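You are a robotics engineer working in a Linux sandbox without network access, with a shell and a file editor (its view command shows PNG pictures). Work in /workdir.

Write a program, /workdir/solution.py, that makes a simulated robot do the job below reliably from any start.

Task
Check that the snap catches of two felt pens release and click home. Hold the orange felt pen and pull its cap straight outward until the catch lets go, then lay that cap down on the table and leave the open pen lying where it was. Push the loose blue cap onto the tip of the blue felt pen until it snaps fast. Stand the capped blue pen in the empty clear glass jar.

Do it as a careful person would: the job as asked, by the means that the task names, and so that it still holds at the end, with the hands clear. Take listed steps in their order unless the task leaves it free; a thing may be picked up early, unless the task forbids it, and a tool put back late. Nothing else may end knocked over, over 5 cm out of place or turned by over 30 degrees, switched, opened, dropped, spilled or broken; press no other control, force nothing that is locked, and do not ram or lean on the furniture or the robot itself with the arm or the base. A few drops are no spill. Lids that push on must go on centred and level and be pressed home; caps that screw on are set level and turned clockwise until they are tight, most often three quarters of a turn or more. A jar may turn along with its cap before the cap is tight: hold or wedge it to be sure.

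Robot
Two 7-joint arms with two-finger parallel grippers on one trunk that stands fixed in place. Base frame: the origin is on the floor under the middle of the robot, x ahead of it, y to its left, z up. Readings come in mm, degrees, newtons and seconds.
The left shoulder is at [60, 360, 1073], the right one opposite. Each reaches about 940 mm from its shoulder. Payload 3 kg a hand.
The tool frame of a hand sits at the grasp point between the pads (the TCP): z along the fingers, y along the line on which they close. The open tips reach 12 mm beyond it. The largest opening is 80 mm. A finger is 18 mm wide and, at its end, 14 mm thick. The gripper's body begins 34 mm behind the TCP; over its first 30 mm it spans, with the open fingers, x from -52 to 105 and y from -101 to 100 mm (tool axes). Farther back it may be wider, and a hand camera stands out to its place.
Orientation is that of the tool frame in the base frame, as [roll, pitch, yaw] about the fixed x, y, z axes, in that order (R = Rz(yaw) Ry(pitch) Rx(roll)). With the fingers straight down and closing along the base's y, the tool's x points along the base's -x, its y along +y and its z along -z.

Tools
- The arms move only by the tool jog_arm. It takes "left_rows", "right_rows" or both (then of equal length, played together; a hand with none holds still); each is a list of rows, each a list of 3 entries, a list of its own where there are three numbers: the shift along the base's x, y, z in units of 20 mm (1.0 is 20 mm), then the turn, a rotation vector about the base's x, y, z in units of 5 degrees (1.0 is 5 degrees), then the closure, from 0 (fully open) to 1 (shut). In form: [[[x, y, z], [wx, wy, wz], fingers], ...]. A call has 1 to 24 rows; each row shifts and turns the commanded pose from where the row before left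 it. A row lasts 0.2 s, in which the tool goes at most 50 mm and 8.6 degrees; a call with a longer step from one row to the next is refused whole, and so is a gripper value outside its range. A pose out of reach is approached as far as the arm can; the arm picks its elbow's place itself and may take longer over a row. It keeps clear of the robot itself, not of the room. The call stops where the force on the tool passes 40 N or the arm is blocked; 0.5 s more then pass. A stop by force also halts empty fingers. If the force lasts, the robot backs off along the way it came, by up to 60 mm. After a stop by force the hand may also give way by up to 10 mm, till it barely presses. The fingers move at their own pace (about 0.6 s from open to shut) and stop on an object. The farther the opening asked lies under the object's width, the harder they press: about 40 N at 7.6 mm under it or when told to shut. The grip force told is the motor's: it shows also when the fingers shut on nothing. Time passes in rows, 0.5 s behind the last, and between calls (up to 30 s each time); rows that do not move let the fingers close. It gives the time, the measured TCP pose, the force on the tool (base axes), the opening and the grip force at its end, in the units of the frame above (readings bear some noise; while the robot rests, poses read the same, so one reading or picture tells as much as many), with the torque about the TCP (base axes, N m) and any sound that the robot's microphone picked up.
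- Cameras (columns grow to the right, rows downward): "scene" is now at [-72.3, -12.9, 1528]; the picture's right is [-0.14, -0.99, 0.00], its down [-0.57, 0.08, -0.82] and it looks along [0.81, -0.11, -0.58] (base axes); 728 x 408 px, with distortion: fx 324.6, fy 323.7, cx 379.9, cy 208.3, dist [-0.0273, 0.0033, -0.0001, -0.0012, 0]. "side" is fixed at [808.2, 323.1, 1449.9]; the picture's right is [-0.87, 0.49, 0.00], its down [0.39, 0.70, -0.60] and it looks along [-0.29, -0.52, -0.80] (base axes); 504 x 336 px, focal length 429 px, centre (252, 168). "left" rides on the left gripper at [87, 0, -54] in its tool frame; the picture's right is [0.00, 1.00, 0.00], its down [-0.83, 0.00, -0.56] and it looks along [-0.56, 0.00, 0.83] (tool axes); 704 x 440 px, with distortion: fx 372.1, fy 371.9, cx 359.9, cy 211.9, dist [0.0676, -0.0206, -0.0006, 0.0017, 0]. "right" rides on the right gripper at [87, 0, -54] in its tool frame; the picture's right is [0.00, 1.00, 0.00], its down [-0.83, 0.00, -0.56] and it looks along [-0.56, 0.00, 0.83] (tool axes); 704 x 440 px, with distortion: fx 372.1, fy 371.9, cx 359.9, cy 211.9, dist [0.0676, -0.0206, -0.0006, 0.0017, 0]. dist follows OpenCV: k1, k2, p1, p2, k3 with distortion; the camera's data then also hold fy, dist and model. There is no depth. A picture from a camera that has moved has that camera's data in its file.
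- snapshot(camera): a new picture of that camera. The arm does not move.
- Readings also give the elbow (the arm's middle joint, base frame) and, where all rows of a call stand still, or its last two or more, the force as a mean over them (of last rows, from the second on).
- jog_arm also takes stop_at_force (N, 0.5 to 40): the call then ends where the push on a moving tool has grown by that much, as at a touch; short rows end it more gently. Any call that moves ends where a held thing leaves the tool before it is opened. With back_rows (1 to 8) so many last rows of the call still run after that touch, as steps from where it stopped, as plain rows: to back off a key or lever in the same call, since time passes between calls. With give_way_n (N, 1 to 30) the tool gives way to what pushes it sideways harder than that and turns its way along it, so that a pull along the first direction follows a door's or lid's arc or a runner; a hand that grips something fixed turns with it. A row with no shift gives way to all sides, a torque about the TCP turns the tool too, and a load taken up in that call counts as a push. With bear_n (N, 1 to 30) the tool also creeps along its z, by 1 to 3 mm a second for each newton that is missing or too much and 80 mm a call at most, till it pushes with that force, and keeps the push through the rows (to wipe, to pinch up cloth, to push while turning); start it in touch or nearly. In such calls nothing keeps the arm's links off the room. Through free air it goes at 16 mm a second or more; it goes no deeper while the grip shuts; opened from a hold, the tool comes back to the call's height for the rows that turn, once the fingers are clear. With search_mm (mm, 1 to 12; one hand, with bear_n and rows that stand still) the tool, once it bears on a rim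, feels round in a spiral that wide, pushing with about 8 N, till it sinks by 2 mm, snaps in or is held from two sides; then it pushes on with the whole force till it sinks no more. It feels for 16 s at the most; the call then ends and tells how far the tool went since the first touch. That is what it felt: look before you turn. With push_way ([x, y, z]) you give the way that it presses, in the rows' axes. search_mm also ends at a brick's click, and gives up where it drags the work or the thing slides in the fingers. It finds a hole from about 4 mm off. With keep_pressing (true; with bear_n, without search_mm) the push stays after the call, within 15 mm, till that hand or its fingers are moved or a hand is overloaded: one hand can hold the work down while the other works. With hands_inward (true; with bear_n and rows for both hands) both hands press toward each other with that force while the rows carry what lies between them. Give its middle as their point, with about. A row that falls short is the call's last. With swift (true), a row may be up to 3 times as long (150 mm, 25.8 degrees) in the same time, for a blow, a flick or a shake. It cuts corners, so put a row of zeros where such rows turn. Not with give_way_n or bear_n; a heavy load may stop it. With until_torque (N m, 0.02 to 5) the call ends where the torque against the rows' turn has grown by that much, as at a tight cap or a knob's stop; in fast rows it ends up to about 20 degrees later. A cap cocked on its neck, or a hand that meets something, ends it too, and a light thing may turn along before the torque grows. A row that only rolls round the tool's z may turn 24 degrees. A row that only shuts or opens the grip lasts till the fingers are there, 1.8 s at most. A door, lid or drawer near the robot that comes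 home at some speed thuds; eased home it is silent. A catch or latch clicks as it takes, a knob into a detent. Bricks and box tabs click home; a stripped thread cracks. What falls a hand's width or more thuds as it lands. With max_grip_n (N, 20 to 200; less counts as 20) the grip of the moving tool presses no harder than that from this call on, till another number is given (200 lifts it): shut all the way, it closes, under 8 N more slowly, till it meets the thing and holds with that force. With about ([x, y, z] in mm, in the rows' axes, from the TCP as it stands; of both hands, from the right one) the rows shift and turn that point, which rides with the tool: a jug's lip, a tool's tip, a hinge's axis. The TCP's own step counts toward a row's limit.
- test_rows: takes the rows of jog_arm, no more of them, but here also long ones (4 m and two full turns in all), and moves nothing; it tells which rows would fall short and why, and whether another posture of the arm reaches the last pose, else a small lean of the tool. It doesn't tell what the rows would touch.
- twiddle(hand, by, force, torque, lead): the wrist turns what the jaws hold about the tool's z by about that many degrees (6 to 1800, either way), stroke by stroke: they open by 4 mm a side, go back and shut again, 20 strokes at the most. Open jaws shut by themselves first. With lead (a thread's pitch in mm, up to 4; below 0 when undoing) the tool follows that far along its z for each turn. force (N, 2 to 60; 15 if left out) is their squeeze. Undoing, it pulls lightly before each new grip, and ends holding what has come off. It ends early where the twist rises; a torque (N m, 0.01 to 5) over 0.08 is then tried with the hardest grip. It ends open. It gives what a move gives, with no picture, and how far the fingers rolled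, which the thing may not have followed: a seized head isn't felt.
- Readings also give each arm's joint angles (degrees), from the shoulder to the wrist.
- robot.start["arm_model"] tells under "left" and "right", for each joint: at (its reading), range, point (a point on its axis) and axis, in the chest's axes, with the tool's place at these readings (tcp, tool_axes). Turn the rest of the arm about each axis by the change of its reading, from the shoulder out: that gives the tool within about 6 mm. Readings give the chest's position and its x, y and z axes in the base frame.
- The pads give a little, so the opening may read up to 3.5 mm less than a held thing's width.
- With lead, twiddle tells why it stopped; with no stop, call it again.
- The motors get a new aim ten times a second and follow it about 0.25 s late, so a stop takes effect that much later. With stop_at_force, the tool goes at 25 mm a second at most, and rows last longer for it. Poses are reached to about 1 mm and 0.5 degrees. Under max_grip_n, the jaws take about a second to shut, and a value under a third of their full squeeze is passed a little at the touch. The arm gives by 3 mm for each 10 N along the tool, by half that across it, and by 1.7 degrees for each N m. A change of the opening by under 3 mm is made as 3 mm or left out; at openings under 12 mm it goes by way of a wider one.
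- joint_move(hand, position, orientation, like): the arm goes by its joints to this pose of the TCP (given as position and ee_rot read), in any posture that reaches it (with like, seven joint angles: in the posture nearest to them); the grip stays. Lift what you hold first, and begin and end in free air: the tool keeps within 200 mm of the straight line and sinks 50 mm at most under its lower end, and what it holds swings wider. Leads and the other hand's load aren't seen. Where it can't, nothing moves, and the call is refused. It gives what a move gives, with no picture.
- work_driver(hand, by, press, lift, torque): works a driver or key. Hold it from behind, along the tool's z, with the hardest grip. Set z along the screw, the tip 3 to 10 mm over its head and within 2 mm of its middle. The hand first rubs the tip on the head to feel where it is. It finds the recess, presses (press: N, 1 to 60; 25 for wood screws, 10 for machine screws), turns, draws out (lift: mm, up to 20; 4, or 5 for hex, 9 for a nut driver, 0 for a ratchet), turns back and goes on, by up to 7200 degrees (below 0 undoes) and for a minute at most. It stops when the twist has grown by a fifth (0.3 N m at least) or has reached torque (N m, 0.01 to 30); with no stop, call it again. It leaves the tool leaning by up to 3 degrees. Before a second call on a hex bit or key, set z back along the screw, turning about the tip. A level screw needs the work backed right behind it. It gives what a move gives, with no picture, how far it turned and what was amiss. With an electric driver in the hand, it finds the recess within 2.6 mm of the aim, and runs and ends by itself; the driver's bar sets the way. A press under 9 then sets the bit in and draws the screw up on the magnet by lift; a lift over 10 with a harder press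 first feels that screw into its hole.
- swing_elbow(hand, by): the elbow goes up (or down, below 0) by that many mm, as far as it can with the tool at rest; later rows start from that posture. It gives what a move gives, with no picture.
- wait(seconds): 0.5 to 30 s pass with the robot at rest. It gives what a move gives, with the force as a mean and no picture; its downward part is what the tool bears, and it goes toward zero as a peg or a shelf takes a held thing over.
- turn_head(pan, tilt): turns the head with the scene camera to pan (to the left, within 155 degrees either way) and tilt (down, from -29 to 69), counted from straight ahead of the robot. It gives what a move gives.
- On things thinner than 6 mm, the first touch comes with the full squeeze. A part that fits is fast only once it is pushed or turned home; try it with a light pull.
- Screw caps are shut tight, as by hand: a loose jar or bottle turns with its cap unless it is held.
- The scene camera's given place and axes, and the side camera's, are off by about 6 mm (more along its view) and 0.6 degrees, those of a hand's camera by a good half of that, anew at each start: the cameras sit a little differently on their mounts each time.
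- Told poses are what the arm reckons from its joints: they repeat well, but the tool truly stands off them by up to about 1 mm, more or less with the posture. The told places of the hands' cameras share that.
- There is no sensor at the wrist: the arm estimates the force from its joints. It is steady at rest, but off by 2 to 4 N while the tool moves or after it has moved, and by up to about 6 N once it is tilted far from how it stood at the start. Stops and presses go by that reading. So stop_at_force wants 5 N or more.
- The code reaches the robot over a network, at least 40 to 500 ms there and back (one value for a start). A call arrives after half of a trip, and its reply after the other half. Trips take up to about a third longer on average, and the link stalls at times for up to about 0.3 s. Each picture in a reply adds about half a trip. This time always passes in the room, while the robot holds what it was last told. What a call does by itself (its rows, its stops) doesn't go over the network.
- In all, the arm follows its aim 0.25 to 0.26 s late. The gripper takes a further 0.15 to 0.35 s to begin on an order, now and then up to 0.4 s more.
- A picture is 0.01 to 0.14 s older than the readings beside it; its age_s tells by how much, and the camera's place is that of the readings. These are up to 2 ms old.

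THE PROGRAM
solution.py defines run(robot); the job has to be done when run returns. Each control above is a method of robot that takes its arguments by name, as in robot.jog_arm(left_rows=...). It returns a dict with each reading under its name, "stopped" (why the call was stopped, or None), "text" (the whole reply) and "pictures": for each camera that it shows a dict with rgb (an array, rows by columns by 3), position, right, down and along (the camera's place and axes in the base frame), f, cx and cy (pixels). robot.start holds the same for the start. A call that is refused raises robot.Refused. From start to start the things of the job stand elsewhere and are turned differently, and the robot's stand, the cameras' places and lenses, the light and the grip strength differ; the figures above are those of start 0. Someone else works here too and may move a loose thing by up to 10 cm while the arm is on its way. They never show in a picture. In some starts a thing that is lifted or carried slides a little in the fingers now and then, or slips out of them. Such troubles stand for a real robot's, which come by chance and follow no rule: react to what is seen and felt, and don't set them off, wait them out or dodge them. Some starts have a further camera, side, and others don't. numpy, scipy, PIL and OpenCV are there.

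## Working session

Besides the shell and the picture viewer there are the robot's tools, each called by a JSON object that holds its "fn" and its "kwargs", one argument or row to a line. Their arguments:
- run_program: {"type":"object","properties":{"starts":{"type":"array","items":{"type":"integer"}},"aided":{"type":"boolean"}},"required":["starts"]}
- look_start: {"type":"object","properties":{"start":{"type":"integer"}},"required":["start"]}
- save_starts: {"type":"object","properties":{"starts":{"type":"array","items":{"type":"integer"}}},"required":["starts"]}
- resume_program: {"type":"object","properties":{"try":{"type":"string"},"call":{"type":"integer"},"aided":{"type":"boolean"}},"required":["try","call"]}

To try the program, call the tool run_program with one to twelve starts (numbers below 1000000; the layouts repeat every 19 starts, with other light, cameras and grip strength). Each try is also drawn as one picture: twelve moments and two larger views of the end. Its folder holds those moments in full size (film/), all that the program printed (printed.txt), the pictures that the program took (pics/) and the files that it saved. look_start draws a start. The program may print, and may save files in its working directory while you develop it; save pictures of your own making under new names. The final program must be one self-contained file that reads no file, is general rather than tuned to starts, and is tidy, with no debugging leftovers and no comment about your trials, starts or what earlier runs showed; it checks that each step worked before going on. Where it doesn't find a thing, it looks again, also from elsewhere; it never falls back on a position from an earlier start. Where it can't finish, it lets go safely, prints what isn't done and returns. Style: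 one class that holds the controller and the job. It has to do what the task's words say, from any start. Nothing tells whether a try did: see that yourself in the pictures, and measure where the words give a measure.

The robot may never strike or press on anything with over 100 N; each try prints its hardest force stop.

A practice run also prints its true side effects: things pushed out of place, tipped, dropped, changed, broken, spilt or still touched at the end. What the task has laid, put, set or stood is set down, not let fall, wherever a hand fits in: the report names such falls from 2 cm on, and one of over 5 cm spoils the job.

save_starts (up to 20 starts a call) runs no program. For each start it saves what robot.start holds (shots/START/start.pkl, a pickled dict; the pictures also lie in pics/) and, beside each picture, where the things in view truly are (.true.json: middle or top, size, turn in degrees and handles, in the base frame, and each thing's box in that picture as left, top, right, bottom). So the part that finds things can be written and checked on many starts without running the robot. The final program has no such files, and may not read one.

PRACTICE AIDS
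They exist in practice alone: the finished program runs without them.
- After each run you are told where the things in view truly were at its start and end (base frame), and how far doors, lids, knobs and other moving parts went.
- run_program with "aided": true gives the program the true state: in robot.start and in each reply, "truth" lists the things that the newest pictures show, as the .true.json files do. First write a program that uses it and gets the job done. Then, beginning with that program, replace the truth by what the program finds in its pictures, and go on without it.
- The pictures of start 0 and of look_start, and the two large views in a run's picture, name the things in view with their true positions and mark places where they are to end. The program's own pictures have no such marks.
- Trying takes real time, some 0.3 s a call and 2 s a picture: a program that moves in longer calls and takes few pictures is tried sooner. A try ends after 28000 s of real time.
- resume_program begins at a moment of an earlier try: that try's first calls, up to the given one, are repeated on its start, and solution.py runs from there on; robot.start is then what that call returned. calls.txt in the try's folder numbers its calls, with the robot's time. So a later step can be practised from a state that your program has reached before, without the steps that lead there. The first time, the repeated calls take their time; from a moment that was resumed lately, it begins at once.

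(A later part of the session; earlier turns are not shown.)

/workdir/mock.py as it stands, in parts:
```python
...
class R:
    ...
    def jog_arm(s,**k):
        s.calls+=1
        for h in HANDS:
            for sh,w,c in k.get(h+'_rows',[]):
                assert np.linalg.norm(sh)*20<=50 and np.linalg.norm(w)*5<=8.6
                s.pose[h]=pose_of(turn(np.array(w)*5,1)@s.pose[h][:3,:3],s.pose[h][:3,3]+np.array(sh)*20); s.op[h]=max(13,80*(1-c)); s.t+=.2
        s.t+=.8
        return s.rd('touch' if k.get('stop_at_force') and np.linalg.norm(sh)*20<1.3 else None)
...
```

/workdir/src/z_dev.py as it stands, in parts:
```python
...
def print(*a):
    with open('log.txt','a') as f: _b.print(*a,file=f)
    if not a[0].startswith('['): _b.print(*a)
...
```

```bash
cd /workdir; sed -n 250,490p src/e_hands.py; cat src/z_dev.py; cat sh.sh; cat sub.py
```

```text
                self.drive(hand, [rock, -2 * rock, rock])
        self.set_fingers(hand, 0.0)
        self.load[hand] = thing
        raise RuntimeError(f"the {thing.name} clings to the {hand} hand")

    def approach(self, hand, goals, heights):
        """Carries a load to above the best of some poses; returns that pose."""
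        thing, (poses, costs) = self.load[hand], goals
        tools = poses @ thing.hold
        paths = shifted(tools[:, None], np.outer(heights, UP))
        costs = costs + self.path_costs(hand, paths)
        self.make_way(OTHER[hand], tools[np.argmin(costs)])
        return poses[self.travel(hand, paths, costs, f"to set the {thing.name} down")]

    def lower(self, hand, pose):
        """Lowers a load till it is felt to stand at a pose, and lets it go."""
        thing = self.load[hand]
        goal = pose @ thing.hold
        touched = (self.move(hand, shifted(goal, 7 * UP), pace=4, stop_at_force=TOUCH)
                   or self.move(hand, shifted(goal, -16 * UP), pace=1.2, stop_at_force=TOUCH))
        if not touched or self.pose[hand][2, 3] > goal[2, 3] + 7:
            self.shift(hand, 30 * UP, pace=10)
            raise RuntimeError(f"the {thing.name} did not come to rest at the right height")
        thing.pose, thing.found = pose, True
        self.release(hand)

    def put_down(self, hand, goals):
        thing = self.load[hand]
        pose = self.approach(hand, goals, (45.0, 20.0, 0.0))
        self.inspect_load(hand)
        self.move(hand, shifted(pose @ thing.hold, 30 * UP))
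        self.lower(hand, pose)
        self.confirm(hand, thing)

    def clutter(self, patches):
        """The share of each patch of points that the last survey does not show as bare table."""
        shares = np.ones(len(patches))
        for view in self.views:
            rows, columns, seen = self.locate(view, patches)
            shade = view.tones[TONES["white"], rows, columns]
            hue = view.tones[TONES["orange"], rows, columns] / view.level[rows, columns]
            odd = ((np.abs(shade - np.median(shade, axis=1, keepdims=True)) > 30)
                   | (np.abs(hue - np.median(hue)) > 0.11))
            shares = np.minimum(shares, (odd | ~seen).mean(axis=1))
        return shares

    def free_spots(self, thing, anchor):
        """Poses in which a thing would rest on bare table near a point, with their costs."""
        x, y, heading = combinations(outward(60, 20), outward(160, 20), range(0, 360, 30))
        points = np.column_stack([anchor[0] + x, anchor[1] + y, np.full(len(x), self.table)])
        first, last = SHAPES[thing.shape][0][0], SHAPES[thing.shape][-1][1]
        flat = lying(points + 7.5 * UP, heading) @ along(-(first + last) / 2)
        patch = combinations([7.5], (-20, 0, 20), np.linspace(first - 20, last + 20, 7)).T
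        patches = carry(flat, patch)
        costs = np.hypot(x / 40, y / 80) + 20 * self.clutter(patches)
        pen = self.things["orange pen"]
        if self.home is not None and thing is not pen:  # the orange pen's place stays free
            offsets = patches[..., None, :2] - self.spheres(pen, self.home)[::2, :2]
            costs[np.linalg.norm(offsets, axis=-1).min(axis=(1, 2)) < 22] = np.inf
        if thing.shape != "cap":
            return flat, costs
        upright = pose_of(turn(UP, heading), points)
        return np.concatenate([flat, upright]), np.concatenate([costs, costs + 8])

    def access(self, thing, shift=0.0):
        """The cost of either hand's easiest grasp on a thing, if it lay shifted by so much."""
        actual, thing.pose, thing.found = thing.pose, shifted(thing.pose, shift), True
        cost = min(self.grasps(hand, thing)[2].min() for hand in HANDS)
        thing.pose = actual
        return cost

    def shoves(self, spheres):
        """Shifts along the table that take some spheres past the other things, with their costs."""
        heading, length = combinations(range(0, 360, 15), (35, 65, 95, 130))
        shifts, others = turn(UP, heading)[..., 0] * length[:, None], self.obstacles()
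        tracks = spheres[::2, :3] + shifts[:, None, None] * np.linspace(0, 1, 12)[:, None, None]
        gaps = np.linalg.norm(tracks[..., None, :2] - others[:, :2], axis=-1) - spheres[::2, 3:]
        gaps = (gaps - others[:, 3]).min(axis=(2, 3), initial=4)
        ends = (tracks[:, -1] - self.middle) * (1, 1, 0)
        patches = self.middle + ends[:, :, None] + combinations(outward(20, 20), outward(20, 20), [0]).T
        x, y, _ = ends.mean(axis=1).T
        costs = (gaps[:, 0] - gaps.min(axis=1)) ** 2 / 2 + length / 30
        costs += np.maximum(x / 50, -x / 25) ** 2 + (y / 150) ** 2
        costs += 20 * self.clutter(patches.reshape(len(ends), -1, 3))
        best = np.argsort(costs)[:40]
        return shifts[best], costs[best] + self.random.uniform(0, 4, len(best))

    def push_paths(self, spheres, shift):
        """Paths of a shut hand that comes down behind some spheres and pushes them, with costs."""
        aside, yaw, lean = combinations(outward(6, 6), range(0, 360, 90), outward(25, 25))
        way, centre = unit(shift), spheres[:, :3].mean(axis=0)
        behind = centre + way * (np.min((spheres[:, :3] - centre) @ way) - 30)
        starts = behind + np.outer(aside, np.cross(UP, way))
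        starts[:, 2] = self.table + 16 + np.abs(lean) / 10
        heading = np.degrees(np.arctan2(way[1], way[0]))
        tools = pose_of(turn(UP, heading + yaw) @ turn((0, 1, 0), lean) @ FINGERS_DOWN, starts)
        steps = np.vstack([60 * UP, np.linspace(0 * way, shift + 10 * way, 6)])
        return shifted(tools[:, None], steps), np.abs(aside) / 3 + np.abs(lean) / 12

    def plan_push(self, thing):
        """The hand, paths and costs of the push that best frees a thing; None if there is none."""
        spheres, thing.found, plans = self.spheres(thing, thing.pose), False, []
        for shift, cost in zip(*self.shoves(spheres)):
            paths, costs = self.push_paths(spheres, shift)
            for hand in HANDS:
                gauge = partial(self.room, hand, opening=0.0)
                totals = costs + cost + self.path_costs(hand, paths, gauge)
                if not self.load[hand] and totals.min() < 2 * HOPELESS:
                    plans.append((shift, hand, paths, totals))
        thing.found = True
        merits = [totals.min() + min(self.access(thing, shift), 50) for shift, _, _, totals in plans]
        return plans[np.argmin(merits)][1:] if plans else None

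    def nudge(self, thing):
        """Pushes a thing that the open fingers can't get round into the open, if there is a way to."""
        self.dead_ends.clear()
        plan, expected = self.plan_push(thing), thing.pose
        if plan is None:
            return False
        hand, paths, costs = plan
        self.make_way(OTHER[hand], paths[np.argmin(costs), 0])
        self.set_fingers(hand, 0.0)
        path = paths[self.travel(hand, paths, costs, f"to push the {thing.name}")]
        self.is_there(self.look(hand), thing)
        path, thing.found = shifted(path, (thing.pose - expected)[:3, 3] * (1, 1, 0)), False
        stroke = (path[-1] - path[1])[:3, 3]
        self.move(hand, path[0])
        self.move(hand, path[1], pace=4, stop_at_force=TOUCH)
        self.shift(hand, stroke, pace=4, stop_at_force=TOUCH + 2)
        self.shift(hand, 60 * UP - 15 * unit(stroke), pace=10)
        self.set_fingers(hand, READY_OPENING)
        return True

    # ------------------------------------------------------------------ working with both hands

    def meet(self, hand, paths, costs, also=None):
        """Presents a hand's load to the other hand and brings that one to the start of a path.

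        paths: for each choice, the other tool's poses in the frame of the load. also: poses in that
        frame that only have to be clear of the first hand. Returns the index of the choice.
        """
        thing, other = self.load[hand], OTHER[hand]
        opening = self.opening(other) if self.load[other] else READY_OPENING
        every = paths if also is None else np.concatenate([paths, also], axis=1)
        costs = costs + self.tightness(self.apart(other, np.linalg.inv(thing.hold) @ every,
                                                  opening).min(axis=1) + 3)
        choices = np.argsort(costs)[:120]
        station = self.middle + (-10, 0, 130)
        samples = self.random.normal(size=(1500, 6)) * (50, 70, 20, 30, 30, 90)
        for spread in (0.35, 0.15, 0.0):
            tilt = Rotation.from_rotvec(samples[:, 3:] * (1, 1, 0), degrees=True).as_matrix()
            poses = pose_of(tilt @ turn(UP, samples[:, 5]) @ FINGERS_DOWN) @ np.linalg.inv(thing.hold)
            poses[:, :3, 3] = station + samples[:, :3]
            partner = self.strain(other, poses[:, None, None] @ paths[choices][:, [0, -1]]).max(axis=-1)
            partner += costs[choices]
            totals = (partner.min(axis=1) + self.strain(hand, poses @ thing.hold)
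                      + np.sum((samples[:, :3] / (70, 110, 35)) ** 2, axis=1))
            keep = np.argsort(totals)[:150]
            poses, totals, best = poses[keep], totals[keep], choices[partner.argmin(axis=1)[keep]]
            gaps = np.minimum(self.room(hand, poses @ thing.hold),
                              self.room(other, poses[:, None] @ paths[best], opening).min(axis=1))
            totals += self.tightness(gaps - 12)
            samples = np.repeat(samples[keep][np.argsort(totals)[:20]], 40, axis=0)
            samples += spread * self.random.normal(size=samples.shape) * (50, 70, 20, 30, 30, 60)
        self.make_way(other, poses[np.argmin(totals)] @ thing.hold)
        self.travel(hand, (poses @ thing.hold)[:, None], totals, "to meet the other")
        if not self.load[other]:
            self.set_fingers(other, READY_OPENING)
        paths = self.held_pose(hand) @ paths
        return self.travel(other, paths, costs + self.path_costs(other, paths),
                           f"to the other's {thing.name}")

    def join_hands(self, hand, kind, goals=None, pull=0.0):
        """The empty hand takes hold of what the given hand holds; returns its hold on that."""
        thing, other = self.load[hand], OTHER[hand]
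        holds, tools, costs = self.choices(other, thing, [kind], np.arange(0, 360, 15), goals,
                                           12.0 if pull else HOPELESS)
        paths = np.concatenate([tools[:, None] @ along([-55.0, -25.0, 0.0]),
                                (along(pull) @ tools)[:, None]], axis=1)
        parting = shifted(tools[:, None], np.outer((0,) if pull else (30, 60), thing.hold[:3, 2]))
        best = self.meet(hand, paths, costs, parting)
        planned = self.held_pose(hand)
        self.inspect_load(hand)
        if np.abs(leg(planned, self.held_pose(hand))).max() > 15:
            raise RuntimeError(f"the {thing.name} has shifted in the {hand} hand")
        self.move(other, self.sight(other, self.look(other)) @ tools[best] @ along(-35.0), pace=10)
        self.seize(other, thing, self.sight(other, self.look(other)) @ tools[best])
        return holds[best]

    def hand_over(self, thing, kind, goals=None):
        hand = self.holder(thing)
        if self.load[OTHER[hand]]:
            self.unload(OTHER[hand])
        thing.hold = self.join_hands(hand, kind, goals)
        self.load[OTHER[hand]] = thing
        self.let_go(hand)

    def regrip(self, thing, takers, goals=None):
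        """Gives a thing a new hold in one of some hands, by way of the table if there is room on it."""
        hand, plans = self.holder(thing), []
        kind = "side, mouth in view" if thing.shape == "cap" else "barrel"
        poses, costs = self.free_spots(thing, self.middle)
        easiest = np.argsort(costs + self.strain(hand, poses @ thing.hold))[:700]
        poses, costs = poses[easiest], costs[easiest]
        for taker in takers:
            holds, _, hold_costs = self.choices(taker, thing, [kind], [0], goals)
            best = np.argsort(hold_costs)[:16]
            paths = (poses[:, None] @ holds[best])[:, :, None]
            totals = self.path_costs(taker, paths, partial(self.room, None)) + hold_costs[best]
            totals = totals.min(axis=1)
            spots = poses, costs + totals - min(totals.min(), HOPELESS)
            if self.can_place(hand, thing.hold, spots):
                plans.append((totals.min(), taker, spots))
        if not plans:
            return self.hand_over(thing, kind, goals)
        _, taker, spots = min(plans, key=lambda plan: plan[0])
        self.put_down(hand, spots)
        return self.pick(taker, thing, goals)

    def unload(self, hand):
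        """Lays what a hand holds on a free part of the table."""
        thing = self.load[hand]
        spots = self.free_spots(thing, self.middle)
        if thing.shape == "capped" and not self.can_place(hand, thing.hold, spots):
            self.hand_over(thing, "barrel", spots)
        self.put_down(self.holder(thing), spots)

    def fetch(self, thing, goals=None, hands=HANDS):
        """Takes a thing up with the hand that suits best, unless it is held; returns that hand."""
        if not self.holder(thing):
            costs = {hand: self.grasp_cost(hand, thing, goals) for hand in hands if not self.load[hand]}
            if not costs:
                raise RuntimeError(f"no hand is free for the {thing.name}")
            self.pick(min(costs, key=costs.get), thing, goals)
        return self.holder(thing)

    def can_place(self, hand, holds, goals):
        return self.errand_costs(hand, np.reshape(holds, (-1, 4, 4)), goals).min() < HOPELESS



# ---- development diagnostics
import time as _time, pickle as _pickle, traceback as _tb
_T0=_time.process_time()
import builtins as _b
def print(*a):
    with open('log.txt','a') as f: _b.print(*a,file=f)
    if not a[0].startswith('['): _b.print(*a)
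def _say(self,*a): print(f"[{self.reading['clock']:6.1f} #{getattr(self,'ncall',0)} cpu{_time.process_time()-_T0:5.0f}]",*a)
def _wrap(name,after=None,before=None):
    f=getattr(PenJob,name)
    def g(self,*a,**k):
        if before: before(self,*a,**k)
        r=f(self,*a,**k)
        if after: after(self,r,*a,**k)
        return r
    setattr(PenJob,name,g)
def _nm(a): return [x.name if hasattr(x,'name') else x for x in a if isinstance(x,(str,SimpleNamespace)) and not hasattr(x,'rays')]
for _n in ('find_table','survey','pick','put_down','hand_over','regrip','unload','check_result','give_up','pull_cap_off','push_cap_on','stand_in_jar','meet','recover','lower','disentangle'):
    _wrap(_n,before=lambda self,*a,_n=_n,**k:_say(self,'>>',_n,*_nm(a)))
def _truth(self,thing,pose):
    T=getattr(self,'truth',None)
    c=carry(pose,{'jar':JAR_HEIGHT/2,'cap':19.5}.get(thing.shape,-31.7)*UP)[0]
    s=f"at {c.round(1)} ax {pose[:3,2].round(2)}"
    if T:
        L=[t for t in T if ('felt' in t['name'] or 'jar' in t['name']) and 'centre' in t]
        if thing.shape=='jar':
            L=[t for t in T if 'top' in t]
            if L: s+=f" err {(pose[:3,3]-np.array(L[0]['top'])+[0,0,4]).round(1)}"
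        elif L:
            t=min(L,key=lambda t:np.linalg.norm(np.array(t['centre'])-c)); s+=f" err {(c-t['centre']).round(1)} ({t['name']} tilt {t.get('tilt')} own {np.degrees(np.arccos(pose[2,2])):.1f})"
    return s
def _look(self,hand):
    o=self.robot.snapshot(camera=hand); self.truth=o.get('truth'); self.ncall=getattr(self,'ncall',0)+1
    v=self.view_of(hand,o['pictures'][hand])
    _pickle.dump(dict(hand=hand,pic={k:x for k,x in o['pictures'][hand].items() if k!='rgb'},reading={k:x for k,x in self.reading.items() if k not in('pictures','truth')},
      state={k:getattr(self,k) for k in('pose','mount','load','table','middle','home','things')},truth=self.truth),open(f'look{self.ncall:03d}.pkl','wb'))
    return v
PenJob.look=_look
def _cmd(self,r,control,**k):
    self.ncall=getattr(self,'ncall',0)+1
    if r.get('stopped') or r.get('heard'): _say(self,'   stopped',r.get('stopped'),'heard',r.get('heard'))
    if 'left_position' not in r and 'every row' not in r['text']: _say(self,'   test',list(k),r['text'][:260].replace('\n',' '))
_wrap('command',_cmd)
_wrap('is_there',lambda self,r,v,t:_say(self,'   there',r,t.name,_truth(self,t,t.pose),'table',round(self.table,1)))
_wrap('detect',lambda self,r,v,t,*a:_say(self,'   detect',t.name,round(r[0],2),_truth(self,t,r[1]) if r[1] is not None else ''))
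def _il(self,r,h,v=None):
    t=self.load[h]; g=leg(np.linalg.inv(self._h0),np.linalg.inv(t.hold))
    _say(self,'   inspect',h,t.name,f'sup {r:.2f} change',g.round(1),_truth(self,t,self.held_pose(h)))
_wrap('inspect_load',_il,lambda self,h,v=None:setattr(self,'_h0',self.load[h].hold))
_wrap('sight',lambda self,r,h,v:_say(self,'   sight',h,leg(self.held_pose(OTHER[h]),r).round(1),_truth(self,self.load[OTHER[h]],r)))
def _tr(self,r,h,paths,costs,purpose):
    w=self.wrist(h,self.pose[h]); z=self.pose[h][:3,2]
    _say(self,'   travel',h,purpose,f'cost {costs[r]:.1f} (min {costs.min():.1f})',self.pose[h][:3,3].round(),'z',z.round(2),'x',self.pose[h][:3,0].round(2),f'd {w[0]:.0f} bend {w[1]:.0f} q7 {w[2]-45:.0f}','q',np.round(self.reading[h+'_joint angles']).astype(int))
_wrap('travel',_tr)
_wrap('seize',lambda self,r,h,t,p:_say(self,'   seized',h,self.opening(h),self.reading[h+'_gripper_force'],'off',leg(p,self.pose[h]).round(1)))
def _sh(self,r,h,s,**k):
    if k.get('pace',40)<=3: _say(self,'   shift',round(np.linalg.norm(s),1),self.reading['left_contact_force'],self.reading['right_contact_force'])
_wrap('shift',_sh)
_wrap('let_go',before=lambda self,h,*a:_say(self,'   let go',h,self.pose[h][:3,3].round(1),self.reading[h+'_contact_force'],self.held_pose(h)[:3,3].round(1) if self.load[h] else ''))
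np.set_printoptions(suppress=True,linewidth=200)
_wrap('stands_in_jar',lambda self,r,v,t:_say(self,'   in jar',r,_truth(self,t,t.pose)))
_wrap('nudge',lambda self,r,t:_say(self,'   nudged',r),lambda self,t:_say(self,'>> nudge',t.name,_truth(self,t,t.pose)))
_wrap('is_hollow',lambda self,r,v,e:_say(self,'   mouth',r))
_wrap('clings',lambda self,r,h,t:r and print('Clings:',t.name))
#!/bin/bash
sed -E 's/ cpu +[0-9]+//; s/\[ *[0-9.]+ #/[#/; s/ d [0-9]+ bend.* q \[/ q [/; s/\(min [0-9.]+\)//; s/stopped stopped in/STOP/; s/; the commanded.*heard/ /; s/changed by as much as was asked//; s/ +/ /g; s/-0\. /0 /g' | cut -c1-${1:-150}
def sub(f,a,b):
    f='src/'+{'a':'a_head','b':'b_init','c':'c_see','d':'d_move','e':'e_hands','f':'f_job','z':'z_dev'}[f]+'.py' if len(f)==1 else f
    s=open(f).read(); assert s.count(a)==1,(f,a[:80],s.count(a)); open(f,'w').write(s.replace(a,b))
def between(f,a,b,new):
    """replace from the start of a up to (not including) b"""
    f='src/'+{'a':'a_head','b':'b_init','c':'c_see','d':'d_move','e':'e_hands','f':'f_job','z':'z_dev'}[f]+'.py'
    s=open(f).read(); assert s.count(a)==1,(a,s.count(a)); i=s.index(a); k=s.index(b,i+1) if b else len(s)
    open(f,'w').write(s[:i]+new+s[k:])
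```

```bash
cd /workdir; cp -r src src_v8; cat runs/029_start127/log.txt | ./sh.sh 170 | sed -n 20,200p | cut -c1-170
```

```text
[#28] travel left to meet the other cost 11.0 [632. -10. 866.] z [-0.13 -0.92 -0.37] x [-0.4 -0.3 0.87] q [-14 50 41 102 59 44 27]
[#31] travel right to the other's orange pen cost 6.8 [611. -77. 920.] z [ 0.13 0.92 -0.36] x [ 0.3 -0.38 -0.87] q [ -47 54 70 124 56 21 -152]
[#32] inspect left orange pen sup 0.78 change [ 0.2 0 -0.1 0.1 0. 0.2] at [637.8 -18.2 845.4] ax [-0.33 0.04 0.94]
[#33] sight right [-0.4 -2. 0.2 0.1 0.4 0. ] at [637.3 -20.2 845.5] ax [-0.32 0.04 0.95]
[#35] sight right [ 0.4 -1. 0.1 0.4 0.4 0.1] at [637.5 -19.8 845.6] ax [-0.32 0.03 0.95]
[#39] seized right 15.0 33.1 off [-0.1 -0.7 -0.6 0.1 0.1 -0.1]
[#40] stopped None heard pop
[#40] shift 40.0 [0.3, -2.4, 0.7] [0.6, 0.2, -4.6]
[#41] >> put_down right
Setback: the left hand found no way to a free place.
[#41] >> recover
[#41] >> disentangle left
[#56] >> survey
[#56] >> put_down right
[#58] travel left to a free place cost 0.0 [671. 274. 790.] z [ 0. 0 -1.] x [-1. 0 -0.] q [ 6 36 2 111 -2 32 10]
[#60] travel right to set the orange cap down cost 3.7 [602. -16. 782.] z [ 0.34 0 -0.94] x [ 0.94 0 0.34] q [ 56 42 -22 116 8 9 -145]
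[#61] inspect right orange cap sup 0.33 change [-5.7 0.1 -5.3 0 0.5 0. ] at [601.5 -17.2 776.9] ax [-1. 0.01 -0.01]
[#62] >> lower right
[#63] STOP row 4 (right hand): the force on the tool None
Setback: the orange cap did not come to rest at the right height.
[#64] >> recover
[#64] >> survey
[#64] >> put_down right
[#66] travel right to set the orange cap down cost 4.8 [609. -15. 778.] z [ 0.29 -0.17 -0.94] x [ 0.82 -0.47 0.34] q [ 68 48 -34 109 14 24 -117]
[#67] inspect right orange cap sup 0.33 change [-0.4 0 0.3 0 -0.2 0. ] at [608.1 -15.4 772.6] ax [-0.87 0.5 0. ]
[#68] >> lower right
[#69] STOP row 4 (right hand): the force on the tool None
Setback: the orange cap did not come to rest at the right height.
[#70] >> recover
[#70] >> unload left
[#70] >> put_down left
[#73] travel right to a free place cost 0.0 [ 671. -231. 791.] z [0 0. -1.] x [-1. 0. 0.] q [ 57 53 -49 105 54 48 -20]
[#76] travel left to set the orange pen down cost 2.5 [618. 59. 780.] z [ 0.17 -0.31 -0.94] x [-0.47 0.81 -0.35] q [ 4 41 22 118 -7 7 -34]
[#77] inspect left orange pen sup 0.31 change [-0.3 0. -4.5 0 2.1 0 ] at [629.3 41.6 775.2] ax [-0.5 0.86 0.04]
[#78] >> lower left
[#80] STOP row 7 (left hand): the force on the tool None
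[#80] let go left [620.1 58.3 735.5] [-0.4, -2.8, 0.8] [614.5 68. 731.3]
[#84] there True orange pen at [632.5 37. 727.7] ax [-0.5 0.87 0. ] table 719.9
[#84] >> unload right
[#84] >> put_down right
[#86] travel left to a free place cost 0.0 [670. 271. 901.] z [0 0. -1.] x [-1. 0 0.] q [ 4 24 4 112 -3 44 10]
[#89] travel right to set the orange cap down cost 3.4 [612. -21. 779.] z [ 0.34 0. -0.94] x [ 0.94 0 0.34] q [ 22 40 8 111 -52 18 -105]
[#90] inspect right orange cap sup 0.33 change [-1.9 0. 1.8 0 0 0. ] at [610.1 -22.2 771. ] ax [-1. 0. 0.]
[#91] >> lower right
[#92] STOP row 6 (right hand): the force on the tool None
Setback: the orange cap did not come to rest at the right height.
[#93] >> recover
[#93] let go left [670.3 270.6 901.1] [1.3, -1.0, -1.1] 
[#94] >> survey
[#97] travel right to a free place cost 0.0 [ 670. -290. 790.] z [0 0.01 -1. ] x [-1. -0.01 0. ] q [ 14 36 -7 112 8 32 0]
[#99] travel left to a free place cost 0.0 [572. 138. 972.] z [ 0. 0.01 -1. ] x [-1. 0 -0.] q [ 14 9 10 123 -2 48 25]
[#100] detect jar 1.0 at [704.9 19.4 768.1] ax [0 0. 1.]
[#100] detect orange pen 1.0 at [633.3 36.9 728.2] ax [-0.5 0.86 0. ]
[#100] detect blue pen 1.0 at [ 669.1 -153.1 728. ] ax [-1. 0 -0.]
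[#100] detect blue cap 1.0 at [658.6 -90.3 730.9] ax [-0.63 0.77 0. ]
[#101] test ['left_rows'] left hand would fall short: row 1 (row 1: the arm would meet the other arm; short by 4.0 mm and 0.0 degrees; no clear posture reaches the last p
[#103] travel left to a free place cost 1.3 [596. -70. 996.] z [-0.01 0 -1. ] x [-1. 0 0.01] q [27 29 14 90 -8 62 43]
[#104] detect blue cap 1.0 at [652.6 -82.6 740.3] ax [0 0. 1.]
[#104] >> put_down right
[#106] travel left to a free place cost 0.0 [670. 498. 900.] z [0 -0.01 -1. ] x [-1. 0. 0.] q [-12 26 -1 110 1 45 -14]
[#109] travel right to set the orange cap down cost 8.0 [631. 207. 782.] z [ 0.29 0.17 -0.94] x [0.81 0.47 0.34] q [ 28 66 25 69 -45 35 -140]
[#110] inspect right orange cap sup 0.44 change [-0.3 0 1.8 0 -0.9 0. ] at [629.7 204.5 772.1] ax [-0.87 -0.5 0.02]
[#111] >> lower right
[#112] STOP row 6 (right hand): the force on the tool None
Setback: the orange cap did not come to rest at the right height.
[#113] >> recover
[#113] let go left [670.3 497.8 900.3] [0.1, -1.5, -0.3] 
[#114] >> survey
[#117] travel right to a free place cost 0.0 [ 671. -291. 790.] z [ 0.01 0. -1. ] x [-1. 0 -0.01] q [ 12 36 -5 112 6 32 3]
[#119] travel left to a free place cost 0.0 [573. 144. 966.] z [0 0. -1.] x [-1. 0 0.] q [ 11 9 12 124 -3 48 25]
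[#120] detect jar 1.0 at [705.3 19.2 768. ] ax [0 0. 1.]
[#120] detect orange pen 1.0 at [633.4 36.7 728.5] ax [-0.5 0.86 0. ]
[#120] detect blue pen 0.79 at [ 669.9 -154.4 727.7] ax [-1. 0 -0.]
[#120] detect blue cap 1.0 at [660.6 -94.1 728.8] ax [-0.57 0.82 0 ]
[#122] travel left to a free place cost 0.8 [ 606. -48. 1010.] z [0 0 -1.] x [-1. 0 0.] q [24 27 16 91 -8 63 42]
[#123] detect blue cap 1.0 at [653.2 -83.5 740. ] ax [0 0. 1.]
[#123] >> put_down right
[#125] STOP row 15 (right hand): the held thing left the tool None
Setback: the orange cap slipped out of the right hand.
[#125] >> recover
[#125] let go left [670.1 497.3 900.2] [0.6, -0.1, -0.7] 
[#126] let go right [ 671. -290.3 789.6] [0.6, 0.3, 0.2] 
[#128] >> survey
[#130] travel right to a free place cost 0.0 [ 570. -141. 981.] z [ 0. 0 -1.] x [-1. 0 -0.] q [ 25 7 -2 124 0 49 23]
[#133] travel left to a free place cost 0.0 [554. 131. 992.] z [0 0. -1.] x [-1. 0 0.] q [ 10 5 15 125 -2 50 26]
[#134] detect jar 1.0 at [704.6 19. 767.9] ax [0 0. 1.]
[#134] detect orange pen 1.0 at [632.6 37.1 728.5] ax [-0.5 0.86 0. ]
[#134] detect blue pen 1.0 at [ 668.1 -152.5 728.6] ax [-1. 0 -0.]
[#134] detect orange cap 1.0 at [ 646.4 -271. 730. ] ax [-0.69 0.72 0. ]
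[#134] detect blue cap 1.0 at [651.6 -79.7 739.8] ax [0 0 1.]
[#136] travel left to a free place cost 0.0 [ 667. 200. 1027.] z [0 0 -1.] x [-1. 0. 0.] q [ 5 16 11 104 -3 60 17]
[#139] travel right to a free place cost 0.0 [ 682. -191. 1028.] z [0 0. -1.] x [-1. 0 0.] q [ 19 19 -4 100 2 62 14]
[#140] detect orange cap 1.0 at [ 647.4 -271.3 728.9] ax [-0.67 0.74 0 ]
[#140] >> pick right orange cap
[#142] travel right to the orange cap cost 6.9 [ 644. -267. 834.] z [-0.01 0 -1. ] x [-0.67 0.74 0. ] q [ 20 28 -11 118 9 35 51]
[#143] there True orange cap at [ 647.8 -273.5 728.3] ax [ 0.67 -0.74 0 ] table 720.7
[#145] travel right to the orange cap cost 6.6 [ 645. -270. 780.] z [ 0.01 0.01 -1. ] x [-0.67 0.74 0. ] q [ 18 35 -9 117 12 28 49]
[#146] there True orange cap at [ 648.1 -273.8 728.2] ax [ 0.67 -0.74 0 ] table 720.7
[#150] seized right 15.0 33.3 off [-0.5 0.1 -0.2 -0.2 -0.3 -0.1]
[#152] inspect right orange cap sup 0.89 change [ 0. 0 0.3 0 0.4 -0.1] at [ 648.2 -274.3 773.7] ax [ 0.67 -0.74 0 ]
[#152] >> put_down right
[#154] travel left to a free place cost 0.0 [671. 275. 901.] z [0 0 -1.] x [-1. 0. 0.] q [ 1 24 8 112 -4 44 11]
[#156] travel right to set the orange cap down cost 4.5 [604. -14. 780.] z [ 0.01 0 -1. ] x [-1. 0.01 -0.01] q [ 31 41 1 104 -2 34 34]
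[#157] inspect right orange cap sup 0.83 change [-0.3 0 0.3 0 -0.4 0.1] at [608.9 -15.2 772.8] ax [ 1. 0 0.01]
[#158] >> lower right
[#160] STOP row 10 (right hand): the force on the tool None
[#160] let go right [603.9 -15. 734.7] [-0.6, -0.8, -0.7] [589.2 -15.1 727.3]
[#164] there True orange cap at [608.5 -14. 728.2] ax [ 1. 0.01 0 ] table 720.7
[#164] >> pick left orange pen
[#166] travel right to a free place cost 0.0 [ 670. -208. 900.] z [0 0. -1.] x [-1. 0 0.] q [ 15 26 -1 109 1 45 14]
[#168] travel left to the orange pen cost 7.0 [607. 82. 834.] z [ 0.17 -0.3 -0.94] x [-0.47 0.81 -0.34] q [ -3 32 28 124 -7 11 -35]
[#169] there True orange pen at [632.2 36.6 727.7] ax [-0.5 0.87 0. ] table 720.7
[#171] travel left to the orange pen cost 6.7 [616. 64. 779.] z [ 0.17 -0.3 -0.94] x [-0.47 0.81 -0.34] q [ 3 41 22 118 -9 8 -33]
[#172] there True orange pen at [632.1 37.6 727.8] ax [-0.5 0.87 0 ] table 720.7
[#176] seized left 12.6 32.8 off [0.2 0. 0.1 0.4 0. 0.1]
[#178] inspect left orange pen sup 0.76 change [-0.4 0 0.6 0.1 -0.6 0.2] at [632.3 37.1 772. ] ax [-0.5 0.87 0 ]
[#178] >> put_down left
[#181] travel left to set the orange pen down cost 1.4 [652. 145. 782.] z [ 0.34 0.02 -0.94] x [-0.94 -0.05 -0.34] q [ 36 39 -15 120 -2 5 30]
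[#182] inspect left orange pen sup 0.59 change [-2.2 0. 0.1 -0.1 2. -0.2] at [670.6 146.1 772.7] ax [-1. -0.06 0.03]
[#183] >> lower left
[#185] STOP row 12 (left hand): the force on the tool None
[#185] let go left [649.3 143.8 736.7] [-0.3, -0.9, 0.3] [636.4 143.1 727.6]
[#189] there True orange pen at [666.8 144.1 727.3] ax [-1. -0.05 0. ] table 720.8
[#189] >> survey
[#191] travel left to a free place cost 0.0 [562. 128. 993.] z [0 0 -1.] x [-1. 0. 0.] q [ 37 6 -13 123 2 51 23]
[#194] travel right to a free place cost 0.0 [ 565. -139. 987.] z [ 0. 0 -1.] x [-1. 0. -0.] q [ 21 6 2 124 0 50 24]
[#195] detect jar 1.0 at [704.6 18.8 768.3] ax [0 0. 1.]
[#195] detect blue pen 1.0 at [ 667.2 -149.8 726.9] ax [-1. 0. 0.]
[#195] detect blue cap 1.0 at [651.5 -79.6 739.7] ax [0 0 1.]
[#195] detect orange pen 1.0 at [667. 147.6 727.9] ax [-1. -0.05 0 ]
[#195] detect orange cap 1.0 at [607.9 -12.5 729.2] ax [-1. 0.02 0 ]
[#195] >> push_cap_on
[#195] >> pick left blue cap
[#197] travel right to a free place cost 0.0 [ 671. -368. 900.] z [0 0. -1.] x [-1. 0 0.] q [ 4 23 -5 114 3 43 -3]
[#199] travel left to the blue cap cost 3.7 [650. -81. 854.] z [ 0. 0 -1.] x [-0.97 -0.26 0. ] q [43 48 -8 78 7 54 48]
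[#200] there True blue cap at [649.8 -81.9 742.3] ax [0 0 1.] table 720.3
[#202] travel left to the blue cap cost 3.6 [650. -82. 799.] z [ 0. 0 -1.] x [-0.97 -0.26 0 ] q [42 54 -7 77 8 50 48]
[#203] there True blue cap at [650.3 -81.3 740.9] ax [0 0. 1.] table 720.3
[#207] seized left 15.6 33.1 off [-0.5 0.1 0. 0.3 0 -0.3]
[#209] inspect left blue cap sup 0.80 change [-1.6 -0.4 0.9 0.2 -1.2 0 ] at [651.3 -82. 783.9] ax [-0.02 -0.01 1. ]
[#209] >> pick right blue pen
[#211] travel left to a free place cost 0.8 [671. 141. 791.] z [0 0. -1.] x [-1. 0 0.] q [ 28 41 -9 103 10 37 14]
[#213] travel right to the blue pen cost 1.8 [ 688. -151. 839.] z [0 0 -1.] x [-1. 0. 0.] q [ 20 37 -1 101 1 42 18]
[#214] there True blue pen at [ 667.4 -150.4 726.1] ax [-1. 0. 0.] table 720.3
[#216] travel right to the blue pen cost 1.8 [ 690. -150. 777.] z [ 0. 0 -1.] x [-1. 0 0.] q [19 44 -1 99 1 37 18]
[#217] there True blue pen at [ 667.6 -151. 726.5] ax [-1. 0. -0.] table 719.1
[#221] seized right 12.3 33.2 off [ 0.1 0.2 -0.9 0. 0. 0 ]
[#223] inspect right blue pen sup 0.81 change [-0.3 0.3 0.6 0 -1.1 0.3] at [ 667.9 -151.6 771.5] ax [-1. 0. -0.02]
[#223] >> meet right
[#225] travel left to a free place cost 0.0 [671. 236. 789.] z [ 0. 0. -1.] x [-1. 0 -0.] q [ 21 38 -9 110 10 33 5]
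[#227] travel right to meet the other cost 2.7 [677. -54. 824.] z [ 0.18 0.75 -0.64] x [-0.27 0.66 0.7 ] q [ -9 47 35 105 65 22 31]
[#229] travel left to the other's blue pen cost 1.1 [640. 48. 921.] z [ 0.26 -0.66 -0.71] x [ 0.01 0.74 -0.68] q [-28 39 58 122 30 4 -99]
[#230] inspect right blue pen sup 0.83 change [ 0. 0 -0.1 0. 0.1 0 ] at [672.2 -36.6 835.7] ax [-0.27 0.67 0.69]
[#231] inspect left blue cap sup 1.00 change [-0.2 0.2 0. 0. 0. 0. ] at [642.8 39.8 913.4] ax [-0.26 0.67 0.69]
[#231] sight left [-1.1 0.5 2.9 0.8 -0.1 0.4] at [671.3 -35.7 838.4] ax [-0.27 0.66 0.7 ]
[#233] inspect left blue cap sup 0.94 change [0 0 0. 0. 0.1 0. ] at [646.2 26. 903.3] ax [-0.28 0.66 0.7 ]
[#233] sight left [-0.8 0.3 3.6 0.7 -0.1 0.4] at [671.2 -34.9 838.8] ax [-0.27 0.66 0.7 ]
[#236] shift 4.0 [-1.0, -2.6, 0.7] [1.6, 1.4, -4.1]
[#237] shift 4.0 [-2.3, -0.1, 4.5] [2.7, -1.2, -6.4]
[#238] shift 4.0 [-3.3, 2.2, 6.6] [3.1, -2.8, -10.4]
[#239] shift 4.0 [-5.0, 4.8, 9.5] [5.3, -5.4, -12.6]
[#240] stopped None heard snap
[#240] shift 4.0 [-7.1, 5.9, 11.9] [7.6, -7.7, -14.8]
[#241] shift 9.2 [-2.4, -0.2, 5.8] [4.3, -1.3, -8.4]
[#242] shift 3.5 [-2.8, -1.5, 2.4] [2.5, -0.9, -5.5]
[#242] let go right [677.4 -55.5 823.5] [2.5, -0.9, -5.5] 
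[#244] >> stand_in_jar
[#245] inspect left blue pen sup 0.85 change [-0.1 -0.1 0.5 0.4 1.8 0. ] at [672.2 -37.1 836.5] ax [-0.27 0.64 0.72]
[#247] travel right to a free place cost 0.0 [ 670. -269. 900.] z [0 0 -1.] x [-1. -0.01 0. ] q [ 0 24 9 112 -5 44 12]
[#249] travel left to set the blue pen down cost 0.0 [706. 20. 961.] z [ 0.02 -0.01 -1. ] x [-0.17 0.99 -0.02] q [ 20 38 10 80 -7 61 -49]
[#250] inspect left blue pen sup 0.99 change [ 0.5 0.1 -0.6 0 -0.2 0 ] at [707. 16.9 898.1] ax [0 0.01 1. ]
[#250] there True jar at [707.7 17.6 764.3] ax [0 0. 1.] table 719.5
[#252] inspect left blue pen sup 0.93 change [-0.2 0. 0.3 0. 0.1 0. ] at [707.3 17.5 884.6] ax [ 0. 0 1.]
[#252] there True jar at [707.4 18.2 767.4] ax [0 0. 1.] table 719.5
[#254] inspect left blue pen sup 0.94 change [ 0. 0 0 0 0 -0.] at [707.7 18.4 852.6] ax [0 0. 1.]
[#254] there True jar at [707.5 18.8 767.6] ax [0 0. 1.] table 719.5
[#256] inspect left blue pen sup 0.86 change [0 0. 0. 0. 0. 0.] at [707.9 18.3 811.9] ax [0 0 1.]
[#256] there True jar at [707.7 19.2 766.8] ax [0 0. 1.] table 719.5
[#257] >> lower left
[#259] STOP row 13 (left hand): the force on the tool None
[#259] let go left [707.5 20.5 851.4] [-0.2, -0.4, -0.5] [708. 18.6 820.4]
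```

```bash
cd /workdir; grep -n "" runs/029_start173/log.txt | ./sh.sh 230 | awk -F'#' '{split($2,a,"]"); if (a[1]+0>=96 && a[1]+0<=135) print}'; sed -n 105,112p runs/029_start173/calls.txt | cut -c1-400
```

```text
63:[#97] seized left 15.7 28.1 off [ 0.5 -0.5 0.2 -0.1 0. -0.1]
64:[#99] inspect left blue cap sup 1.00 change [ 0.3 -0.1 -0.5 0.1 -0.3 0 ] at [302.4 -80. 785.4] ax [0 0. 1.]
65:[#99] >> pick right blue pen
66:[#101] travel left to a free place cost 1.8 [316. 136. 789.] z [0 0. -1.] x [-1. 0.01 0. ] q [ 78 12 -26 163 39 8 12]
67:[#103] travel right to the blue pen cost 2.5 [ 352. -152. 833.] z [-0.17 0. -0.99] x [-0.99 0 0.17] q [ 145 -7 -113 158 -3 28 34]
68:[#104] there True blue pen at [ 318.2 -150.9 725.8] ax [-1. 0 -0.] table 719.8
69:[#106] travel right to the blue pen cost 2.4 [ 341. -151. 778.] z [-0.18 0 -0.98] x [-0.98 0 0.18] q [ 158 -22 -133 156 -34 22 56]
70:[#107] there True blue pen at [ 318.4 -150.8 726.3] ax [-1. 0 -0.] table 718.8
71:[#110] STOP row 1 (right hand): the force on the tool passed its limit at 40 N (the readings are from after the stop) None
73:[#110] >> recover
74:[#110] let go right [ 335.2 -151.2 733.6] [-0.8, -1.2, -1.9] 
75:[#112] >> survey
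76:[#114] travel left to a free place cost 5.1 [437. 290. 790.] z [0 0. -1.] x [-1. 0 0.] q [ 49 16 -30 155 38 13 -17]
77:[#116] travel right to a free place cost 4.4 [ 279. -116. 964.] z [0 0. -1.] x [-1. 0. 0.] q [ 96 -46 -53 163 -43 57 80]
78:[#117] detect jar 1.0 at [465.3 59.7 765.6] ax [0 0 1.]
79:[#117] detect blue pen 1.0 at [ 318.9 -152.5 726.2] ax [-1. 0. -0.]
80:[#117] detect orange pen 0.88 at [318.1 148.5 724. ] ax [-1. -0.06 0. ]
81:[#117] detect orange cap 1.0 at [316.4 39. 728.2] ax [ 0.85 0.53 0 ]
82:[#117] >> push_cap_on
83:[#117] >> pick right blue pen
84:[#119] travel right to the blue pen cost 2.5 [ 352. -152. 832.] z [-0.18 0. -0.98] x [-0.98 0 0.18] q [ 124 -30 -102 155 -44 37 64]
85:[#120] there True blue pen at [ 318.1 -151.1 726. ] ax [-1. 0 -0.] table 719.3
86:[#122] travel right to the blue pen cost 2.4 [ 342. -151. 777.] z [-0.18 0. -0.98] x [-0.98 0 0.18] q [ 142 -33 -122 153 -55 30 71]
87:[#123] there True blue pen at [ 318.2 -150.6 726.5] ax [-1. 0 -0.] table 719.0
88:[#127] seized right 12.2 29.4 off [-0.5 0.5 -0.3 -0.2 0 0.2]
89:[#129] inspect right blue pen sup 0.78 change [-1.1 0. 2.2 0 -1.4 0. ] at [ 319.1 -150.4 769.9] ax [-1. -0.01 -0.02]
90:[#129] >> meet right
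91:[#131] travel right to meet the other cost 4.1 [ 384. -103. 832.] z [-0.45 0.73 -0.51] x [-0.45 0.31 0.84] q [ 115 -72 -114 146 -25 36 71]
92:[#134] travel left to the other's blue pen cost 1.1 [308. -34. 927.] z [ 0.23 -0.39 -0.89] x [ 0.9 -0.26 0.35] q [ 61 -3 1 159 20 -4 -158]
93:[#135] inspect right blue pen sup 0.84 change [-0.5 0 0.6 0. -1. 0 ] at [373.9 -90.1 836.6] ax [-0.53 0.46 0.71]
105 166.8 s test_rows
106 167.9 s jog_arm
107 168.2 s snapshot
108 169.4 s jog_arm
109 172.0 s jog_arm
110 173.3 s jog_arm
111 174.3 s jog_arm
112 175.8 s jog_arm
```

```bash
cd /workdir; cat > solution.py <<'E'
import numpy as np
def show(t,r):
    print(t,r.get('clock'),r.get('stopped'),[r.get('right_'+k) for k in('position','contact_force','ft_torque','opening','elbow','joint angles')])
def run(robot):
    show('start',robot.start)
    r=robot.jog_arm(right_rows=[[[0,0,0],[0,0,0],1-38/80]]); show('still',r)
    r=robot.jog_arm(right_rows=[[[0,0,0],[0,0,0],1-22/80]]); show('close',r); print(r['text'][:600])
E
cat src/y_res.py; ls runs/029_start173 | head -20; grep -i "hardest\|force" runs/029_start173/*.txt | grep -v "^runs/029_start173/log" | head -5 | cut -c1-300
```

```text
def run(robot):
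    st=_pickle.load(open('/workdir/shots/10/start.pkl','rb'))
    for k in ('arm_model','chest axes','chest position'):
        if k not in robot.start: robot.start[k]=st[k]
    j=PenJob(robot); d=_pickle.load(open('/workdir/runs/023_start10/look192.pkl','rb'))
    pose=j.pose; j.__dict__.update(d['state']); j.pose=pose
    j.closure={'left':1.0,'right':1-38/80}
    pen=j.things['blue pen']; pen.pose=j.held_pose('left'); pen.found=True
    j.release('left'); pen.placed=True
    j.check_result(); print('ok')
calls.txt
film
film.png
log.txt
look001.pkl
look002.pkl
look003.pkl
look004.pkl
look007.pkl
look008.pkl
look011.pkl
look012.pkl
look015.pkl
look018.pkl
look022.pkl
look025.pkl
look031.pkl
look040.pkl
look041.pkl
look043.pkl
runs/029_start173/printed.txt:Setback: the right arm stopped: stopped in row 1 (right hand): the force on the tool passed its limit at 40 N (the readings are from after the stop); the commanded pose is now the measured one.
```

{"fn": "resume_program", "kwargs": {
  "try": "029_start173",
  "call": 109
}}

```text
start 173: the program ran to its end; ended at 174 s after 2 calls; force stops 0; side effects: felt pen/cap is still touched; picture: runs/034_start173/film.png
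truly, at the start (base frame, mm): felt pen middle [316.0, 146.0, 727.0], turned -90.0 degrees; felt pen middle [316.0, -150.0, 727.0], turned -90.0 degrees; water jar top [468.0, 64.0, 724.0], turned -171.0 degrees; rechargeable cell middle [635.0, -239.0, 768.0], turned -90.0 degrees; wooden disc middle [546.0, -152.0, 722.0], turned -90.0 degrees; blank plywood gift tag middle [530.0, 168.0, 721.0], turned -90.0 degrees; spin art machine on-off key middle [513.0, -371.0, 755.0], slid to -0.0 (shut 0.0, open 4.0); water jar middle [468.0, 64.0, 762.0], turned -171.0 degrees; wooden disc middle [646.0, -152.0, 722.0], turned -90.0 degrees; ink pad middle [622.0, 168.0, 726.0], turned -90.0 degrees; spin art machine turntable middle [635.0, -365.0, 758.0], turned to 0.0 degrees (shut 0.0, open 360.0); spin art machine middle [617.0, -356.0, 769.0], turned -90.0 degrees; scratch art board middle [542.0, 340.0, 721.0], turned -90.0 degrees; glue gun trigger middle [675.0, -26.0, 812.0], slid to -0.0 (shut 0.0, open 8.0); clay slug middle [670.0, 248.0, 735.0], turned -90.0 degrees; rubber stamp middle [690.0, 196.0, 752.0], turned -90.0 degrees
truly, at the end (base frame, mm): felt pen middle [315.0, 149.0, 727.0], turned -87.0 degrees; felt pen middle [316.0, -150.0, 727.0], turned -90.0 degrees; water jar top [468.0, 64.0, 724.0], turned -171.0 degrees; felt pen lid middle [311.0, 137.0, 779.0], turned 0.0 degrees; felt pen lid middle [320.0, 44.0, 728.0], turned 120.0 degrees; water jar middle [468.0, 64.0, 762.0], turned -171.0 degrees; wooden disc middle [546.0, -152.0, 722.0], turned -90.0 degrees; blank plywood gift tag middle [530.0, 168.0, 721.0], turned -90.0 degrees; craft stick frame middle [570.0, 0.0, 722.0], turned -90.0 degrees; spin art machine on-off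 key middle [513.0, -371.0, 755.0], slid to -0.0 (shut 0.0, open 4.0); wooden disc middle [646.0, -152.0, 722.0], turned -90.0 degrees; scratch art board middle [542.0, 340.0, 721.0], turned -90.0 degrees; ink pad middle [622.0, 168.0, 726.0], turned -90.0 degrees; rechargeable cell middle [635.0, -239.0, 768.0], turned -90.0 degrees; wooden stylus middle [602.0, 340.0, 724.0], turned -90.0 degrees; glue gun on-off key middle [675.0, -29.0, 753.0], slid to -0.0 (shut 0.0, open 4.0)
truly, parts that move: spin art machine on-off key slides from 0 (shut) to 4 (open) mm: -0 at the start, -0 to -0 on the way, -0 at the end; spin art machine turntable turns from 0 (shut) to 360 (open) degrees: 0 at the start, 0 to 0 on the way, 0 at the end; glue gun trigger slides from 0 (shut) to 8 (open) mm: -0 at the start, -0 to -0 on the way, -0 at the end; glue gun on-off key slides from 0 (shut) to 4 (open) mm: -0 at the start, -0 to -0 on the way, -0 at the end; spin art machine paint arm turns from 0 (shut) to 90 (open) degrees: 0 at the start, 0 to 0 on the way, 0 at the end
start 172.0 None [[335.2, -151.1, 733.6], [0.4, -1.7, -0.2], [0.19, 0.12, 0.03], 38.1, [297.9, -403.8, 1291.7], [156.2, -36.1, -137.7, 150.7, -63.2, 23.7, 77.5]]
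still 172.9 None [[335.1, -151.1, 733.6], [0.6, -1.8, -1.5], [0.16, 0.12, 0.03], 38.1, [297.9, -403.8, 1291.7], [156.3, -36.1, -137.7, 150.7, -63.2, 23.7, 77.5]]
close 174.3 None [[335.1, -150.9, 733.6], [0.1, -1.7, 1.4], [0.24, 0.14, 0.02], 22.0, [297.9, -403.8, 1291.7], [156.3, -36.1, -137.8, 150.7, -63.3, 23.6, 77.6]]
clock: 174.3
left_position: [316.1, 136.4, 788.7]
left_ee_rot: [-180.0, -0.1, -179.8]
left_contact_force: [-0.9, -1.0, 1.9]
left_mean force: [-0.9, -0.94, 1.89]
left_ft_torque: [0.14, -0.04, 0.15]
left_opening: 15.7
left_gripper_force: 29.4
left_joint angles: [77.5, 12.1, -26.2, 162.6, 39.6, 8.5, 12.6]
left_elbow: [126.0, 232.1, 1366.0]
right_position: [335.1, -150.9, 733.6]
right_ee_rot: [-180.0, -9.7, -179.9]
right_contact_force: [0.1, -1.7, 1.4]
right_mean force: [0.13, -1.83, 0.96]
right_ft_torque: [0.24, 0.14, 0.02]
right_opening: 22.0
right_gripper_force: 0.1
right_joint angles: [156.3,
```

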